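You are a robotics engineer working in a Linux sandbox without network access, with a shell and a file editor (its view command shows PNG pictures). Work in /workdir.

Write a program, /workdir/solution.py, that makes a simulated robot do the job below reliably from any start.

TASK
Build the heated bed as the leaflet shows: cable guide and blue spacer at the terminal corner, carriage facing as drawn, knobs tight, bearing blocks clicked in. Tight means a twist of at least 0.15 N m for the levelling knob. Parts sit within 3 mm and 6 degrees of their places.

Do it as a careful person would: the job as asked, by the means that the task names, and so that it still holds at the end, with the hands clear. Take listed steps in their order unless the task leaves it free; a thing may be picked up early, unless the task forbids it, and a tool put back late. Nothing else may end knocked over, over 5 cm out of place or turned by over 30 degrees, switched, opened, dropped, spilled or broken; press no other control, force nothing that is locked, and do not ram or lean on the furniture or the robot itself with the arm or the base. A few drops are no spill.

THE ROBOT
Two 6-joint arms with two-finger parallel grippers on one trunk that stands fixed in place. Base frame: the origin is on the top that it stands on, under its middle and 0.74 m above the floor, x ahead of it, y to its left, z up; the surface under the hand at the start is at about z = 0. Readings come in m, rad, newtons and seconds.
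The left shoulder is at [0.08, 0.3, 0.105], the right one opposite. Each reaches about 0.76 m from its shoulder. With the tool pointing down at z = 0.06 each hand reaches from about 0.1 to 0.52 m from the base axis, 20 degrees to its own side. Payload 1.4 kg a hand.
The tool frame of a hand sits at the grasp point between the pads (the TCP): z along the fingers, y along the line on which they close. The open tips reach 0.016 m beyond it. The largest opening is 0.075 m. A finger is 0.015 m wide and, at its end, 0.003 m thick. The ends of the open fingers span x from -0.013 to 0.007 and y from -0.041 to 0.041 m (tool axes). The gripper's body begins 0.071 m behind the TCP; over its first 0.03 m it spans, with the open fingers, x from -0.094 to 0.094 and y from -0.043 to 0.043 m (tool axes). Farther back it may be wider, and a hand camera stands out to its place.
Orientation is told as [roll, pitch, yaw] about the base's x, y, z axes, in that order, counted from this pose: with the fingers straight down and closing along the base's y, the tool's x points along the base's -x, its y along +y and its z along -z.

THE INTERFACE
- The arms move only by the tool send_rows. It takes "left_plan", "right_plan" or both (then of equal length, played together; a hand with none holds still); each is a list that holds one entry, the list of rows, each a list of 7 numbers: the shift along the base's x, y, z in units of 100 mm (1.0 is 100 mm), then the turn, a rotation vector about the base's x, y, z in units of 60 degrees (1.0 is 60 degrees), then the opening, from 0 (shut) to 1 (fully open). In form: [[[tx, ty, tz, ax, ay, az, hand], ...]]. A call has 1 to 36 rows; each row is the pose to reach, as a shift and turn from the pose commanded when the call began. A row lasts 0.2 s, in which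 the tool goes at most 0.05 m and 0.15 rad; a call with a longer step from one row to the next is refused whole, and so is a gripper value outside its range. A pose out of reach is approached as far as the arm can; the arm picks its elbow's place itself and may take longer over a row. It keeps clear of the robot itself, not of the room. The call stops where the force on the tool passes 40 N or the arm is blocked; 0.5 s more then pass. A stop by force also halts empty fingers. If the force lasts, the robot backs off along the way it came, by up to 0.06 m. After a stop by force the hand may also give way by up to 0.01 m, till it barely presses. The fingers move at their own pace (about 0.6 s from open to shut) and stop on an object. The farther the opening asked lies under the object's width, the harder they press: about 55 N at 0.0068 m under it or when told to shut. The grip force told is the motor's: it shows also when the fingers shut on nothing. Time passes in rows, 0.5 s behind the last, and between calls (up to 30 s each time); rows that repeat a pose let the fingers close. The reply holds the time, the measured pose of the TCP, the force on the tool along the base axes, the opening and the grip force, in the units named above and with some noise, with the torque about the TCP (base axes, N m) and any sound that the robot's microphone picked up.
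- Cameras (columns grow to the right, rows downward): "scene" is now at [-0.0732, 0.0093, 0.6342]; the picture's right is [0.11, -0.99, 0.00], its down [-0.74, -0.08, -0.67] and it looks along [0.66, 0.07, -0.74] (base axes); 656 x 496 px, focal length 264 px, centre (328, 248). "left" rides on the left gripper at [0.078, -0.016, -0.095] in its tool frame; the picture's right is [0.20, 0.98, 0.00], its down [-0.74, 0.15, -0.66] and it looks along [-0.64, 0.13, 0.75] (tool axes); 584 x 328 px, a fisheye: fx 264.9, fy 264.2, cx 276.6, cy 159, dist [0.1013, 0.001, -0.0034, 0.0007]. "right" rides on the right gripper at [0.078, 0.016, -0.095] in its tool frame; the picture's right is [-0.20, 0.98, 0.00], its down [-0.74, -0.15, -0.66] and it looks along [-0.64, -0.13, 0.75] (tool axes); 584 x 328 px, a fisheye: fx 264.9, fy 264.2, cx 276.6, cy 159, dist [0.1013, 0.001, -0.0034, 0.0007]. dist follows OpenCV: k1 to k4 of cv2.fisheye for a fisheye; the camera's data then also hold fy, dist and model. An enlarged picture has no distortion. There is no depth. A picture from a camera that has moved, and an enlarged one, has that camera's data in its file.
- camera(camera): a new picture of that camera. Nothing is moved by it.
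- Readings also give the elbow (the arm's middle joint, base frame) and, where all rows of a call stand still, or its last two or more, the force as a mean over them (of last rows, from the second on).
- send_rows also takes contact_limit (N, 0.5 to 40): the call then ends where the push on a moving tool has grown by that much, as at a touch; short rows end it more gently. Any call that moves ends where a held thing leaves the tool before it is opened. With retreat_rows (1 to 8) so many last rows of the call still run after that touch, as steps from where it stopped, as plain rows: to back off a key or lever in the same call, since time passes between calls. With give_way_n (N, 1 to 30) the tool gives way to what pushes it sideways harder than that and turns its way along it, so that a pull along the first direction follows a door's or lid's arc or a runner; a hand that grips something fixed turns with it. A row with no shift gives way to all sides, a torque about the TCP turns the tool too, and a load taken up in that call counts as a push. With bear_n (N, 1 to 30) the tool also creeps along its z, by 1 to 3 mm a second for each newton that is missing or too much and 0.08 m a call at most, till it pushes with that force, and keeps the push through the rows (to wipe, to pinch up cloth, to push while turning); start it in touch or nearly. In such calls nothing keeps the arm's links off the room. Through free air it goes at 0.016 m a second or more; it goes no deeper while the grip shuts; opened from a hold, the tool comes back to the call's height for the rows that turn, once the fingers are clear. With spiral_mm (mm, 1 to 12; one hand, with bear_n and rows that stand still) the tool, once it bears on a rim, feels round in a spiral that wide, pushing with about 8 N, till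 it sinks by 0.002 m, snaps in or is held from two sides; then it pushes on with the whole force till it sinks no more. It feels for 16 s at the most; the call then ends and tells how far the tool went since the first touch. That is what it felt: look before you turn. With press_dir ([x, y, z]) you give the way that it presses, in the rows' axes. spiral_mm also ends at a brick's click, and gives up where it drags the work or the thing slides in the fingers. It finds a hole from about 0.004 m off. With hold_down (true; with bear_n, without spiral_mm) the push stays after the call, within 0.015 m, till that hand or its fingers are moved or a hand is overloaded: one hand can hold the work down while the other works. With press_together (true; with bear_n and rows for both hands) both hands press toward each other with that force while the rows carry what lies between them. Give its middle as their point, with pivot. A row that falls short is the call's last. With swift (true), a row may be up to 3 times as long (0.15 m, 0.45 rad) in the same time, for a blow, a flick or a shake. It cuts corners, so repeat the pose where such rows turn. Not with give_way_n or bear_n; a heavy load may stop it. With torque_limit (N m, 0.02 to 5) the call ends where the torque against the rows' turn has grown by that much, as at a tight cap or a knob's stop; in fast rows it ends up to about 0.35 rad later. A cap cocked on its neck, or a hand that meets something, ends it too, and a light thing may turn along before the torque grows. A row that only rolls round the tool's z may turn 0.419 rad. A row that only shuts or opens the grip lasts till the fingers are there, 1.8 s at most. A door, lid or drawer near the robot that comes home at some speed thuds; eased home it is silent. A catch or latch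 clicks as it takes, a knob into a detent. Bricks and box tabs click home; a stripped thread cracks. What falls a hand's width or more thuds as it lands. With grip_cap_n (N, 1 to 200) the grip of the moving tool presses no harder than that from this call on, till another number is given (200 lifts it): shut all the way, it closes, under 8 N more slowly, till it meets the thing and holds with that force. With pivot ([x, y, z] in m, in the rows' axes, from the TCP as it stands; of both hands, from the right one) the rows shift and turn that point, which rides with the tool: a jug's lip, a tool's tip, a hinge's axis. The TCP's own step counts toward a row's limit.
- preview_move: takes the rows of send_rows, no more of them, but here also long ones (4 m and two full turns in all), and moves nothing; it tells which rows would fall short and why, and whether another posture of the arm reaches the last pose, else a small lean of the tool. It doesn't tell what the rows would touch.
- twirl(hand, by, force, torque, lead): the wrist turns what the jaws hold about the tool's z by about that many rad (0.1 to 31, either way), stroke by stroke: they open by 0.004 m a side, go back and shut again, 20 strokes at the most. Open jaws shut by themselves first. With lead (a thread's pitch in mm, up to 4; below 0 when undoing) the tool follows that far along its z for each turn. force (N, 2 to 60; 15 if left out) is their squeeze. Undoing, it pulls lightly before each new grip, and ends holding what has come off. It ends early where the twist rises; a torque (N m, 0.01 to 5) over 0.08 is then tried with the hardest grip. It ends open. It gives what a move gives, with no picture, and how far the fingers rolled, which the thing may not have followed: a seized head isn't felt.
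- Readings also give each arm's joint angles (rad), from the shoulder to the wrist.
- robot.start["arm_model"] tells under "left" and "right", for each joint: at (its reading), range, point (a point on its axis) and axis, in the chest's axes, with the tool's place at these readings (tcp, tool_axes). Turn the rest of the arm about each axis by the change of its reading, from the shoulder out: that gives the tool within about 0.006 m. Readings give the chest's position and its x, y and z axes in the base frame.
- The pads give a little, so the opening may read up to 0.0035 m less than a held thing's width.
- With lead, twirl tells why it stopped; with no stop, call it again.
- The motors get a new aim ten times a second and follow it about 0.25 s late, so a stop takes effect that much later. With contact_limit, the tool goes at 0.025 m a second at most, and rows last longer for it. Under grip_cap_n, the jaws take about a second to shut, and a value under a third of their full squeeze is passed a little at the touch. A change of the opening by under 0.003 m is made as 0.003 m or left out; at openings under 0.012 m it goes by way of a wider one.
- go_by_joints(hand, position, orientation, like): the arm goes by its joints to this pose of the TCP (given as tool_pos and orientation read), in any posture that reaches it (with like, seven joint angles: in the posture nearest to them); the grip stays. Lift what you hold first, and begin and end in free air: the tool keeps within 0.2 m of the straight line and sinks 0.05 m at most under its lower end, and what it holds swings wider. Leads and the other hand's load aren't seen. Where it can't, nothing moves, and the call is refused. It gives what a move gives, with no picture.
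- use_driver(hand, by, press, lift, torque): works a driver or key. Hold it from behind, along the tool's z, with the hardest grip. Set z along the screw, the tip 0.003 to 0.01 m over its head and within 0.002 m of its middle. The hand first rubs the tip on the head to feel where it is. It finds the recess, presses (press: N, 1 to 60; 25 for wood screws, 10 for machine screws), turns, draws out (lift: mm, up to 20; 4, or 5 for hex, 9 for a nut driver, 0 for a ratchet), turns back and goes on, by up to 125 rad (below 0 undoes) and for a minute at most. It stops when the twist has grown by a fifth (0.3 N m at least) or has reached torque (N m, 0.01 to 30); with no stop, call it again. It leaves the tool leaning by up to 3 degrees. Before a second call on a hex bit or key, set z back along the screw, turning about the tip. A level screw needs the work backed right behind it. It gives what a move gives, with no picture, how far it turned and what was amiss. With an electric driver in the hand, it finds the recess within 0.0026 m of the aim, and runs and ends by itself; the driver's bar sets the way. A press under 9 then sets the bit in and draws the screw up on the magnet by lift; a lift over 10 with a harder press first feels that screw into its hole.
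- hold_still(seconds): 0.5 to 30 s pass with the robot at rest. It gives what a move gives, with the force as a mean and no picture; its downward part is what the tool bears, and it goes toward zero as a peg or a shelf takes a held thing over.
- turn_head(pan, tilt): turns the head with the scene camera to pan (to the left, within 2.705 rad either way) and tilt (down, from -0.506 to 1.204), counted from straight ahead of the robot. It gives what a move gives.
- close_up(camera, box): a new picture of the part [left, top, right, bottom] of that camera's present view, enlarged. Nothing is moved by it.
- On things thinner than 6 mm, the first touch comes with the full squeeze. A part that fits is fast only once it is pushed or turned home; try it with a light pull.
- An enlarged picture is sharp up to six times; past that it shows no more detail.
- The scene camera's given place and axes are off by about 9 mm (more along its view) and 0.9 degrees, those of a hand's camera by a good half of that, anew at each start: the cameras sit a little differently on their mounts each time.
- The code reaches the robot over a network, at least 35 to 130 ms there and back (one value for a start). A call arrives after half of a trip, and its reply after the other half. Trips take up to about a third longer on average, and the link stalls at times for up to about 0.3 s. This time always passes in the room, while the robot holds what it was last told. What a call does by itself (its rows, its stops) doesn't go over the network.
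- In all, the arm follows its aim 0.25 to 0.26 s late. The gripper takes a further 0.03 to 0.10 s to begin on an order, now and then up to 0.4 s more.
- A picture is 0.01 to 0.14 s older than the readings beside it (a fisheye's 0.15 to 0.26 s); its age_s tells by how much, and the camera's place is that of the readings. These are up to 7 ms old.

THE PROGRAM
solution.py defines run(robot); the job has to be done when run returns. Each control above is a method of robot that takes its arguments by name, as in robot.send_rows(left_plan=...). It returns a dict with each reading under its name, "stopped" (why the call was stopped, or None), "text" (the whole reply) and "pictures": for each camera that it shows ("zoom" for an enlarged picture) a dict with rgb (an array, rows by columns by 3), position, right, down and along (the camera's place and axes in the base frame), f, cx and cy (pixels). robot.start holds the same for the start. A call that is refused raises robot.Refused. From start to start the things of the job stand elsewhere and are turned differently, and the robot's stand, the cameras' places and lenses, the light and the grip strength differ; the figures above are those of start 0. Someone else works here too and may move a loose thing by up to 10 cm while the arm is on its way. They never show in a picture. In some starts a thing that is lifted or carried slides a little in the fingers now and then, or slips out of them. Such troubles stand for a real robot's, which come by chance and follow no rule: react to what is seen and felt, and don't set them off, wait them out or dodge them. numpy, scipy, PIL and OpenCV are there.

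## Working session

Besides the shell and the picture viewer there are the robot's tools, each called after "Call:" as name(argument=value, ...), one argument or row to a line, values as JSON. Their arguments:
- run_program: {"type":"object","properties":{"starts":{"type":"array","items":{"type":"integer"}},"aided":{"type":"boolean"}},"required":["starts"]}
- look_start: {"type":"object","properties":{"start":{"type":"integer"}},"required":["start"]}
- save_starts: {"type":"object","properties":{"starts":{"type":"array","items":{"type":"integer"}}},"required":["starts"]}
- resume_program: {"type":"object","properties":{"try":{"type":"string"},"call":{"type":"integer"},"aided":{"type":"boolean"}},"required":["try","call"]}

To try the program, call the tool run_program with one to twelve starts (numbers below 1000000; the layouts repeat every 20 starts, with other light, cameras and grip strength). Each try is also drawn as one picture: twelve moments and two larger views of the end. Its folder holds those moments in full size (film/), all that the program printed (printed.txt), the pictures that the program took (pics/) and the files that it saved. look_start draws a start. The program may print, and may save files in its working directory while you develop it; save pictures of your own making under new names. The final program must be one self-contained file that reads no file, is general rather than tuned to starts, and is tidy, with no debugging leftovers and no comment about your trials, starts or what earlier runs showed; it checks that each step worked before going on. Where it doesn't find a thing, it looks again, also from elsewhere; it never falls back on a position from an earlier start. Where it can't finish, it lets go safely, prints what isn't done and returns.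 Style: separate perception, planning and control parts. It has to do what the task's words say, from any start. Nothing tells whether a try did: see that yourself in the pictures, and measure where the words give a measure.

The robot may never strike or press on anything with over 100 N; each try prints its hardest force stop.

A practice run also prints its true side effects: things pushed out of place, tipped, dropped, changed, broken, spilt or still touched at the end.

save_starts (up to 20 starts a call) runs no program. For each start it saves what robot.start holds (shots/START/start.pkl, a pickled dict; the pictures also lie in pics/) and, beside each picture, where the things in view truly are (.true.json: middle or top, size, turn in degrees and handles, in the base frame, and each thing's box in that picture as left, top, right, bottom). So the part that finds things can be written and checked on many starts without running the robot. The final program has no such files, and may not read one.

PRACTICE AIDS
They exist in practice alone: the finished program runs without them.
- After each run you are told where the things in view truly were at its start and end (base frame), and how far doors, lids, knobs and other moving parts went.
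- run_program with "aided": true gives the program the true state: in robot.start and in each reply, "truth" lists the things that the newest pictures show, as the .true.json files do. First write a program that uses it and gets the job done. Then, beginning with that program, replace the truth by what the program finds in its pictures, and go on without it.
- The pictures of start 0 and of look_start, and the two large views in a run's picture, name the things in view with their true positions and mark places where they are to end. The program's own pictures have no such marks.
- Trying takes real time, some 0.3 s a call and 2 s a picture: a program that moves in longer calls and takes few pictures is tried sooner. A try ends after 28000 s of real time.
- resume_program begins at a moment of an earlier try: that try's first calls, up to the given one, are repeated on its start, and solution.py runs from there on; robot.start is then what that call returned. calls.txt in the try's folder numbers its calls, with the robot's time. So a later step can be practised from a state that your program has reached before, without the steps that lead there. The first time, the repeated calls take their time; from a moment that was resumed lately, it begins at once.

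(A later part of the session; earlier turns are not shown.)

```bash
cd /workdir && wc -l src/*.py && cat src/70_job.py
```

```text
  230 src/00_head.py
  223 src/10_models.py
  164 src/20_fit.py
  146 src/30_find.py
  102 src/35_bench.py
  117 src/40_arm.py
  293 src/50_plan.py
  241 src/60_hand.py
  504 src/70_job.py
 2020 total


# ----------------------------------------------------------------------------
# Job
# ----------------------------------------------------------------------------

Load = namedtuple("Load", "part in_tool width leg")
PART_COUNTS = {GUIDE: 1, SHORT_SPACER: 1, TALL_SPACER: 3, CARRIAGE: 1, KNOB: 4, BLOCK: 3}
# Views of the bed for calibrating: swing and reach beside the bed's middle, height, yaw and tilt of the tool.
CALIBRATION_VIEWS = ((0, -0.04, 0.13, 0, 15), (0.2, -0.08, 0.08, -60, 5), (0.05, -0.05, 0.075, -95, 0),
                     (0, -0.15, 0.09, -20, -8), (0, 0.02, 0.08, 15, 28), (-0.2, -0.08, 0.08, 65, 5),
                     (0.1, -0.1, 0.1, 30, 10), (-0.1, -0.02, 0.09, -30, 20))
HEAD_VIEWS = ((0, 1.0), (-0.6, 1.0), (0.6, 1.0))
SEARCH_SWINGS = np.array([-70, -30, 10, 50]) * DEG
WIDE_REACH = (30, 20, 12, 7, 4, 3)
KNOB_TRAVEL, THREAD_PITCH = 4.5 * MM, 0.8 * MM
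SEATING_TWIST, FIRM_TWIST, CLICK_PUSH = 0.2, 0.3, 34
ATTEMPTS = 8
# Where a part is tried over its place, in mm along and across the hand's heading.
ENTRY_PROBES = ((0, 0), (0, 0), (-1, 0), (1, 0), (0, -1), (0, 1), (-2, 0), (2, 0))


def leeway(shift, height, lean, turn):
    """Standard deviations of a guessed pose, given in mm and degrees."""
    return np.array([shift * MM, shift * MM, height * MM, lean * DEG, lean * DEG, turn * DEG])


def around(point, radius):
    return point + radius * np.vstack([np.eye(3), -np.eye(3)])


class Workplace:
    """The robot at its bench: looks at things and moves the hands through free air."""

    def __init__(self, robot):
        self.robot, self.head, self.bench = robot, Head(robot), Bench()
        self.hands = [Hand(robot, "right"), Hand(robot, "left")]
        self.planner = Planner(self.bench, [hand.arm for hand in self.hands], self.permits)

    def hand_of(self, arm):
        return next(hand for hand in self.hands if hand.arm is arm)

    def permits(self, arm, postures):
        hand = self.hand_of(arm)
        self.clear_way(hand)
        return hand.permits(postures)

    # Moving

    def body(self, hand):
        if hand.load:
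            return loaded_body(hand.width, hand.load.part.shape, hand.load.in_tool)
        return hand_body(round(max(hand.opening, hand.width), 3))

    def clear_way(self, hand):
        for other in self.hands:
            if other is not hand and not other.parked:
                self.park(other)

    def travel(self, hand, joints, **options):
        """Takes the hand to a posture on a way that clears what is known to be on the bench."""
        path = [joints]
        if self.bench.bed is not None:
            path = self.planner.route(hand.arm, hand.joints, joints, self.body(hand), hand.load and hand.load.part)
        hand.parked = False
        hand.move(path, **options)

    def posture(self, hand, swing, reach, height, yaw=0.0, tilt=10 * DEG):
        """The joint angles for a tool pose given about the arm's own axis, drawn in till it is in reach."""
        radii = np.arange(reach, 0.17, -0.01)
        joints, room = hand.arm.solve([tool_pose(hand.arm.foot + [r * np.cos(swing), r * np.sin(swing), height],
                                                 swing + yaw, tilt) for r in radii])
        return joints[np.argmax(room > JOINT_MARGIN)]

    def park(self, hand):
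        self.travel(hand, self.posture(hand, np.sign(hand.arm.foot[1]) * 70 * DEG, 0.22, 0.15))
        hand.parked = True

    def hover(self, hand, tool, height):
        """Comes down to a pose over the tool's, as high as asked or as the arm can."""
        self.clear_way(hand)
        heights = np.arange(height + 15 * MM, 0, -5 * MM)
        joints, room = hand.arm.solve([raised(tool, h) for h in heights])
        if room.max() <= 0.02:
            raise Trouble("a pose is out of the arm's reach")
        top = np.argmax(room > min(0.04, room.max() - 0.01))
        self.travel(hand, joints[top])
        hand.go(raised(tool, min(height, heights[top] - 8 * MM)), hold=1)

    # Seeing

    def fit(self, hand, shape, guess, pictures, leeway, reaches, blockers=()):
        """A shape's pose on the bench, fitted to pictures of the hand's camera."""
        to_camera = invert(hand.camera)
        blockers = hand.own_solids() + placed(blockers, to_camera)
        leeway = leeway * [1, 1, 1, 1, 1, 1 if shape.period else 0.001]
        fit = fit_pose(pictures, to_camera @ guess, shape.outline, blockers, leeway, reaches)
        log("  fit", shape.name, [shot(shape.name, p, (fit.pose, shape.outline, blockers)) for p in pictures], pstr(guess), "->", pstr(hand.camera @ fit.pose), fit.support, fit.count, np.sqrt(np.diag(fit.spread))[:3] / MM)  #dbg
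        keepfit(_N[0], hand, shape, to_camera @ guess, pictures, blockers, leeway, reaches)  #dbg
        return fit._replace(pose=hand.camera @ fit.pose)

    def load_solids(self, hand):
        return placed(hand.load.part.shape.solids, hand.tool @ hand.load.in_tool) if hand.load else []

    def see_flat(self, hand, shape, guess, wide, blockers):
        """Fits the bed or the carriage near where it is thought to be, or else searches the picture for it."""
        fit = self.fit(hand, shape, guess, [wide], leeway(8, 3, 1, 3), (24, 14, 8, 5, 3, 3), blockers)
        if fit.support > 0.7 and fit.count > 40:
            return fit
        fit = find_flat(shape, wide, hand.camera, hand.own_solids() + placed(blockers, invert(hand.camera)),
                        leeway(8, 3, 1, 4))
        if not fit:
            raise Trouble(f"the {shape.name} is not where it was")
        return fit._replace(pose=hand.camera @ fit.pose)

    def see_bed(self, hand, wide, close, filling=()):
        """The bed's pose as this hand sees it now; filling lists slots that may be filled already."""
        def blockers(bed):
            return (self.load_solids(hand) + self.bench.mounted_solids(bed)
                    + [solid for slot in filling for solid in placed(slot.shape.rough, bed @ slot.seat)])

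        fit = self.see_flat(hand, BED, self.bench.bed, wide, blockers(self.bench.bed))
        fit = self.fit(hand, BED, fit.pose, [wide, close], leeway(2, 2, 0.5, 1), (5, 3, 2), blockers(fit.pose))
        self.bench.bed = levelled(fit.pose)
        return fit.pose

    def see_parts(self, hand, wide):
        blockers = hand.own_solids() + placed(self.load_solids(hand), invert(hand.camera))
        shown = self.bench.update(wide, hand.camera, blockers)
        log("  parts", shot("parts", wide), [(p.shape.name[:2], pstr(p.pose)) for p in shown])  #dbg
        return shown

    def find_bed(self):
        """Finds the bed with the scene camera and sets that camera right by it."""
        for pan, tilt in ((0, 1.0), (0.5, 0.9), (-0.5, 0.9), (0, 0.8)):
            self.head.turn(pan, tilt)
            wide = self.head.wide()
            rough = find_flat(BED, wide, wide.read_pose, [], leeway(10, 15, 1.2, 4))
            if rough:
                close = self.head.zoom(wide, wide.pixels(rough.pose[:3, 3]), 0.75 * 1.3 * wide.size[1] / wide.f / 0.37)
                fit = fit_pose([close], rough.pose, BED.outline, [], leeway(5, 10, 1, 1), (8, 5, 3, 2))
                self.bench.bed = levelled(wide.read_pose @ fit.pose)
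                self.head.error = invert(wide.read_pose) @ self.bench.bed @ invert(fit.pose)
                log("bed", shot("scene", close, (fit.pose, BED.outline, [])), pstr(wide.read_pose @ fit.pose), fit.support)  #dbg
                return wide
        raise Trouble("the heated bed is not to be seen")

    def survey(self, wide):
        """Notes the leaflet and the loose parts that the scene camera shows."""
        camera = self.head.camera(wide)
        bed = placed(BED.rough[:1], invert(camera) @ self.bench.bed)
        surfaces = surface_map(wide, camera, bed)
        if self.bench.leaflet is None:
            self.bench.leaflet = find_leaflet(surfaces)
        if self.missing(CARRIAGE):
            place, share = match_plan(surfaces, carriage_plan, 0.19, np.arange(0, 90, 5) * DEG)
            if share > 0.45:
                self.bench.loose.append(Part(CARRIAGE, place))
        coloured = np.max([shape.colour(wide.rgb) for shape in SMALL_SHAPES], axis=0) > 0.3
        pixels = np.array([pixel for pixel in np.argwhere(coloured & (wide.cover(bed) == 0))[:, ::-1]
                           if not self.bench.out_of_bounds(wide.ground_point(camera, pixel, 0.01))]).reshape(-1, 2)
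        for _ in range(8):
            if len(pixels) < 4:
                break
            first = pixels[np.argmin(pixels.sum(1))]
            group = pixels[(abs(pixels - first) < wide.size / 4.5).all(1)]
            middle = (group.min(0) + group.max(0)) / 2
            close = self.head.zoom(wide, middle, 2.8)
            shown = self.bench.update(close, camera, [])
            log("  tile", shot("tile", close), [(p.shape.name[:2], pstr(p.pose)) for p in shown])  #dbg
            pixels = pixels[(abs(pixels - middle) > wide.size / 6.5).any(1)]

    def missing(self, shape):
        mounted = sum(slot.shape is shape for slot in self.bench.mounted)
        return max(0, PART_COUNTS[shape] - mounted - len(self.bench.parts(shape)))

    def calibrate(self, hand):
        """Learns how the arm and its camera differ from their readings, from views of the bed."""
        self.clear_way(hand)
        bed, views = self.bench.bed, []
        away = bed[:3, 3] - hand.arm.foot
        swing, reach = np.arctan2(away[1], away[0]), min(np.linalg.norm(away), 0.46)
        for aside, farther, height, yaw, tilt in CALIBRATION_VIEWS:
            self.travel(hand, self.posture(hand, swing + aside, reach + farther, height, yaw * DEG, tilt * DEG), hold=2)
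            wide = hand.picture()
            fit = self.fit(hand, BED, bed, [wide], leeway(20, 20, 3.5, 3.5), (50, 35, 20, 10, 6, 4, 3, 2))
            if fit.support > 0.75 and fit.count > 100:
                views.append((hand.joints, bed @ invert(fit.pose) @ hand.camera))
                misfits = hand.arm.calibrate(views)
                log("  misfits", misfits, hand.arm.errors[:6] / DEG, hand.arm.errors[6:9] / MM, hand.arm.errors[12:15] / MM)  #dbg
                if (misfits < 4).sum() >= 6:
                    return
        if len(views) < 4:
            raise Trouble(f"the {hand.side} hand's camera does not make out the bed")


class Job(Workplace):
    """The steps of the leaflet."""

    def prepare(self):
        for hand in self.hands:
            self.park(hand)
        self.survey(self.find_bed())
        log("leaflet", self.bench.leaflet is not None and pstr(self.bench.leaflet), {s.name: self.missing(s) for s in PART_COUNTS})  #dbg
        for hand in reversed(self.hands):
            self.calibrate(hand)
        self.search(lambda: not any(map(self.missing, PART_COUNTS)))

    def search(self, found):
        """Looks over the bench from one place after another, till found() holds."""
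        for pan, tilt in HEAD_VIEWS:
            if found():
                return
            self.clear_way(None)
            self.head.turn(pan, tilt)
            self.survey(self.head.wide())
        for hand, swing in product(self.hands, SEARCH_SWINGS):
            if found():
                return
            self.clear_way(hand)
            self.travel(hand, self.posture(hand, -np.sign(hand.arm.foot[1]) * swing, 0.21, 0.15, 0, 0), hold=2)
            self.see_parts(hand, hand.picture())

    # Taking

    def examine(self, hand, part):
        """Measures a part that lies before the hand's camera; returns by how much it seems higher than it is."""
        shape, wide = part.shape, hand.picture()
        if shape is CARRIAGE:
            fit = find_flat(shape, wide, hand.camera, hand.own_solids(), leeway(8, 3, 1, 4))
            if not fit:
                self.bench.loose.remove(part)
                raise Trouble("the carriage is not where it was")
            guesses, reaches = [hand.camera @ fit.pose], (5, 3, 3)
            pictures = [wide, hand.picture(around(guesses[0][:3, 3], 0.05))]
        else:
            if part not in self.see_parts(hand, wide):
                if part in self.bench.loose:
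                    self.bench.loose.remove(part)
                raise Trouble(f"the {shape.name} is not where it was")
            turns = {BLOCK: range(0, 180, 30), GUIDE: (0, -20, 20, 180), KNOB: (0, 10, 20)}.get(shape, [0])
            guesses = [part.pose @ pose(shape.centre) @ pose(yaw=turn * DEG) @ pose(-shape.centre) for turn in turns]
            pictures, reaches = [hand.picture(around(apply(part.pose, shape.centre), shape.radius + 6 * MM))], WIDE_REACH
        fit = max((self.fit(hand, shape, guess, pictures, leeway(4, 2, 0.3, 12), reaches) for guess in guesses),
                  key=lambda fit: fit.support)
        if fit.support < 0.65:
            raise Trouble(f"the {shape.name} can't be made out")
        part.pose = levelled(fit.pose, part.pose[2, 3])
        return fit.pose[2, 3] - part.pose[2, 3]

    def approach(self, slot):
        """Brings a hand over a part for the slot; returns the hand, the leg and the error of its height."""
        shape = slot.shape
        leg = self.planner.leg(self.bench.parts(shape), slot)
        for _ in range(3):
            hand = self.hand_of(leg.take.hold.arm)
            log("leg", slot.name, hand.side, leg.take.hold.yaw, leg.take.hold.tilt / DEG, pstr(leg.part.pose), "relay" if not leg.slot else "", pstr(leg.leave.place), leg.take.merit, leg.leave.merit)  #dbg
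            hand.opening = grip_width(shape, leg.take.hold) + TAKING_GAP
            self.hover(hand, leg.take.tool, LOOK_HEIGHT)
            height = self.examine(hand, leg.part)
            leg = self.planner.leg([leg.part], slot, hand.tool)
            change = difference(leg.take.tool, hand.tool)
            if leg.take.hold.arm is hand.arm and np.linalg.norm(change[:2]) < 0.02 and np.linalg.norm(change[3:]) < 0.3:
                return hand, leg, height
        raise Trouble(f"no settled way to take the {shape.name}")

    def grasp(self, hand, leg, height):
        """Comes down on the leg's part and closes the fingers on it."""
        shape, place, goal = leg.part.shape, raised(leg.take.place, height), raised(leg.take.tool, height)
        width = grip_width(shape, leg.take.hold)
        hand.opening = width + TAKING_GAP
        hand.go(raised(goal, shape.height - GRIPS[shape].point[2] * MM + 6 * MM))
        hand.centre(goal, 2 * MM, 3)
        if not hand.lower(raised(goal, MM), 8 * MM):
            raise Trouble(f"the fingers met something on their way to the {shape.name}")
        hand.centre(goal, MM, 3, slack=1.5 * MM)
        close = hand.picture(around(apply(place, shape.centre), min(shape.radius + 5 * MM, 0.05)))
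        fit = self.fit(hand, shape, place, [close], leeway(2, 1.5, 0.3, 3), (20, 10, 5, 3))
        if fit.support < 0.55 or ground_gap(fit.pose, place) > 4 * MM:
            raise Trouble(f"the {shape.name} has moved")
        hand.grip(0, grip_cap_n=GRIPS[shape].squeeze)
        if not min(GRIPS[shape].widths.values()) * MM - 5 * MM < hand.width < width + 2 * MM:
            raise Trouble(f"the fingers did not close on the {shape.name}")
        in_tool = invert(hand.tool) @ fit.pose
        in_tool[1, 3] -= apply(in_tool, np.array(GRIPS[shape].point) * MM)[1]
        hand.load = Load(leg.part, in_tool, hand.width, leg)
        self.bench.loose.remove(leg.part)

    def see_load(self, hand, pictures):
        """Measures how the part lies in the fingers, in which it may have slid."""
        shape, guess = hand.load.part.shape, hand.tool @ hand.load.in_tool
        fit = self.fit(hand, shape, guess, pictures, leeway(1, 0.7, 0.7, 4), (12, 6, 4, 3))
        if fit.support < 0.7:
            slid = [self.fit(hand, shape, raised(guess, -drop), pictures, leeway(3, 3, 5, 5), WIDE_REACH)
                    for drop in (0, 4 * MM)]
            fit = max([fit] + slid, key=lambda other: other.support + 0.1 * (other is fit))
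        if fit.support < 0.4:
            raise Trouble(f"the {shape.name} is not seen in the fingers")
        log("  in tool", pstr(hand.load.in_tool), "->", pstr(invert(hand.tool) @ fit.pose), motion_vector(invert(guess) @ fit.pose) / np.repeat([MM, DEG], 3))  #dbg
        hand.load = hand.load._replace(in_tool=invert(hand.tool) @ fit.pose)

    def let_go(self, hand, height):
        hand.relax()
        hand.grip(grip_width(hand.load.part.shape, hand.load.leg.take.hold) + LEAVING_GAP)
        hand.load = None
        hand.rise(height)

    def put_down(self, hand, place):
        """Stands the held part on the table."""
        part = hand.load.part
        self.hover(hand, place @ invert(hand.load.in_tool), 12 * MM)
        centre = apply(hand.tool @ hand.load.in_tool, part.shape.centre)
        self.see_load(hand, [hand.picture(around(centre, min(part.shape.radius + 5 * MM, 0.05)))])
        hand.lower(raised(place @ invert(hand.load.in_tool), -3 * MM), 3 * MM, 4.0)
        part.pose = levelled(hand.tool @ hand.load.in_tool)
        self.bench.loose.append(part)
        self.let_go(hand, part.shape.height + 5 * MM)

    # Mounting

    def sight(self, hand, slot, twin):
        """Measures the held part and the bed; returns the tool's pose for the part seated as its twin."""
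        held = apply(hand.tool @ hand.load.in_tool, slot.shape.hull.corners)
        seat = apply(self.bench.bed, slot.seat[:3, 3])
        wide = hand.picture()
        if slot.shape is CARRIAGE:
            close = hand.picture(around(seat + 0.02 * UP, 0.06))
            self.see_load(hand, [wide, close])
        else:
            close = hand.picture(np.vstack([held, around(seat, 0.025)]))
            self.see_load(hand, [close])
        return self.see_bed(hand, wide, close) @ twin @ invert(hand.load.in_tool)

    def engage(self, hand, slot):
        """Lowers the part till it has entered its place; returns the tool's pose for the part seated."""
        twin = invert(self.bench.bed) @ hand.load.leg.leave.place
        self.hover(hand, self.bench.bed @ twin @ invert(hand.load.in_tool), slot.entry + ENTRY_GAP)
        goal = self.sight(hand, slot, twin)
        for aside in ENTRY_PROBES:
            hand.go(raised(goal, slot.entry + 4 * MM), hold=1)
            goal = self.sight(hand, slot, twin)
            points = apply(hand.load.in_tool, STUDS if slot.shape is CARRIAGE else np.zeros(3))
            aim = pose(apply(pose(yaw=tool_yaw(goal)), np.r_[aside, 0] * MM)) @ goal
            ok = hand.centre(raised(aim, slot.entry + 2.5 * MM), 0.45 * MM, 6, points, 1.5 * MM)
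            log("  centred", ok, ((apply(aim, points) - apply(hand.tool, points)) / MM).ravel())  #dbg
            if hand.lower(raised(aim, slot.entry - (2.6 if slot.shape is BLOCK else 3.2) * MM), 2 * MM):
                return goal
            log("  STALL", ((apply(aim, points) - apply(hand.tool, points)) / MM).ravel())  #dbg
            hand.rise(ENTRY_GAP)
        raise Trouble(f"the {slot.name} does not go on")

    def mount(self, hand, slot):
        """Sets the held part into its slot and lets go."""
        goal = self.engage(hand, slot)
        if slot.shape is BLOCK:
            clicked = hand.press(goal, CLICK_PUSH)
            log("  pressed", clicked, difference(goal, hand.tool) / np.repeat([MM, DEG], 3))  #dbg
            if not clicked:
                hand.relax()
                raise Trouble(f"the {slot.name} does not click in")
        else:
            hand.lower(raised(goal, KNOB_TRAVEL if slot.shape is KNOB else -MM), 6 * MM, play=MM)
            log("  down", difference(goal, hand.tool) / np.repeat([MM, DEG], 3))  #dbg
        self.let_go(hand, slot.entry + 10 * MM)

    def seat_error(self, hand, slot):
        """How a part sits against its seat, as a shift and a turn, or None if it isn't seen there."""
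        shape, wide = slot.shape, hand.picture()
        close = hand.picture(around(apply(self.bench.bed @ slot.seat, shape.centre), min(shape.radius + 15 * MM, 0.06)))
        bed = self.see_bed(hand, wide, close, [slot])
        seat, pictures = bed @ slot.seat, [wide, close] if shape is CARRIAGE else [close]
        guesses = [seat @ pose(KNOB_TRAVEL / 2 * UP, turn * DEG) for turn in (0, 10, 20)] if shape is KNOB else [seat]
        blockers = placed(BED.studs + BED.raised[1:], bed) + self.bench.mounted_solids(bed, slot)
        fit = max((self.fit(hand, shape, guess, pictures, leeway(1, 2, 1, 8), WIDE_REACH[1:], blockers)
                   for guess in guesses), key=lambda fit: fit.support)
        log("  seat", slot.name, motion_vector(invert(seat) @ fit.pose) / np.repeat([MM, DEG], 3), fit.support)  #dbg
        return motion_vector(invert(seat) @ fit.pose) if fit.support > 0.5 else None

    def check_seat(self, hand, slot):
        """Notes the slot as filled if the hand's camera shows its part in it."""
        error = self.seat_error(hand, slot)
        if error is None or np.linalg.norm(error[:2]) > 4 * MM:
            raise Trouble(f"the {slot.name} is not seen in its place")
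        if error[2] > (KNOB_TRAVEL if slot.shape is KNOB else 0) + 3.5 * MM:
            raise Trouble(f"the {slot.name} sits too high")
        self.bench.mounted.append(slot)

    # Screwing

    def see_knob(self, hand, place):
        """The middle of the underside of a knob that sits on its stud near this place."""
        close = hand.picture(around(place + KNOB.centre, 0.032))
        fit = max((self.fit(hand, KNOB, pose(place, turn * DEG), [close], leeway(3, 2, 0.5, 12), WIDE_REACH)
                   for turn in (0, 10, 20)), key=lambda fit: fit.support)
        if fit.support < 0.55:
            raise Trouble("the knob is not seen on its stud")
        return fit.pose[:3, 3]

    def stroke(self, hand, tools, drift):
        """Grips a knob and turns it through the tool poses, ending shifted by drift; returns whether it got tight."""
        hand.grip(0, grip_cap_n=200)
        tools = tools.copy()
        tools[:, :3, 3] += np.linspace(hand.tool[:3, 3] - tools[0, :3, 3], drift, len(tools))
        postures, twists = hand.arm.postures(tools), []
        if hand.follow(postures[2::2], pace=2, swift=True, torque_limit=SEATING_TWIST):
            for posture in postures[np.argmin(abs(postures[:, 5] - hand.joints[5])) + 1:]:
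                hand.send([posture + hand.sag])
                twists.append(hand.twist)
                if hand.twist > 2 * FIRM_TWIST or len(twists) > 2 and min(twists[-3:]) > FIRM_TWIST:
                    hand.relax()
                    return True
        return False

    def tighten(self, slot):
        """Screws a knob down, stroke by stroke, till it is tight on the carriage."""
        place = apply(self.bench.bed, slot.seat[:3, 3]) + KNOB_TRAVEL / 2 * UP
        sweep = self.planner.sweep(place)
        hand = self.hand_of(sweep.arm)
        log("sweep", hand.side, len(sweep.tools), lean_of(sweep.tools[0]) / DEG, sweep.merit)  #dbg
        hand.opening = SWEEP_OPENING
        self.hover(hand, pose(place) @ sweep.tools[0], 20 * MM)
        place = home = self.see_knob(hand, place)
        hand.centre(pose(place) @ sweep.tools[0], 2 * MM, 3)
        advance = THREAD_PITCH * len(sweep.tools) * SWEEP_STEP / (2 * np.pi)
        for count in range(int(2.5 * KNOB_TRAVEL / advance)):
            tools = pose(place) @ sweep.tools
            hand.centre(tools[0], 2 * MM, 6, slack=2 * MM)
            log("stroke", count, place / MM, difference(tools[0], hand.tool) / np.repeat([MM, DEG], 3), truth_knob())  #dbg
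            tight = self.stroke(hand, tools, np.r_[(home - place)[:2], -advance])
            hand.grip(SWEEP_OPENING)
            if tight:
                hand.rise(25 * MM)
                error = self.seat_error(hand, slot)
                if error is None or error[2] > 0.55 * KNOB_TRAVEL:
                    raise Trouble(f"the {slot.name} has stuck before it is down")
                return
            back = hand.arm.postures(tools[::3])
            hand.move(back[back[:, 5] < hand.joints[5]][::-1], hold=1, pace=3, swift=True)
            place = self.see_knob(hand, place)
        raise Trouble(f"the {slot.name} does not get tight")

    # The whole

    def recover(self):
        """Empties the hands, lifts them and looks at what lies before them."""
        for hand in self.hands:
            if hand.parked:
                continue
            hand.relax()
            if hand.load and hand.width > hand.load.width - 3 * MM:
                hand.rise(35 * MM)
                self.put_down(hand, self.planner.spot_for(hand.load.part, hand.load.leg.take))
            else:
                hand.grip(max(hand.width + LEAVING_GAP, hand.opening))
                hand.load = None
                hand.rise(50 * MM)
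            self.see_parts(hand, hand.picture())

    def fill(self, slot):
        """Fetches a part and mounts it, by way of other spots on the table if need be."""
        for _ in range(4):
            self.search(lambda: self.bench.parts(slot.shape))
            if not self.bench.parts(slot.shape):
                raise Trouble(f"no {slot.shape.name} is to be seen")
            hand, leg, height = self.approach(slot)
            self.grasp(hand, leg, height)
            hand.rise(18 * MM)
            checkpoint(self, "held " + slot.name)  #dbg
            if leg.slot:
                self.mount(hand, slot)
                return self.check_seat(hand, slot)
            self.put_down(hand, leg.leave.place)
        raise Trouble(f"no hand gets the {slot.name} to its place")

    def persist(self, action, *arguments):
        """Tries an action several times, with a recovery after each trouble; returns whether it worked."""
        for _ in range(ATTEMPTS):
            try:
                action(*arguments)
                return True
            except Trouble as trouble:
                print(f"trouble: {trouble}")
                log("TROUBLE", action.__name__, trouble)  #dbg
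                checkpoint(self, "trouble %d" % _N[1])  #dbg
            try:
                self.recover()
            except Trouble as trouble:
                print(f"trouble: {trouble}")
                log("TROUBLE in recovery", trouble)  #dbg
        return False

    def build(self):
        """Goes through the leaflet's steps; returns what is left undone."""
        undone = []
        for step in self.bench.steps:
            for slot in sorted(step, key=lambda slot: -(self.bench.bed @ slot.seat)[1, 3]):
                if slot in self.bench.mounted:  #dbg
                    continue  #dbg
                if not self.persist(self.fill, slot):
                    return [slot.name for step in self.bench.steps for slot in step if slot not in self.bench.mounted]
                if slot.shape is KNOB and not self.persist(self.tighten, slot):
                    undone.append(f"{slot.name} tight")
                checkpoint(self, slot.name)  #dbg
        return undone
```

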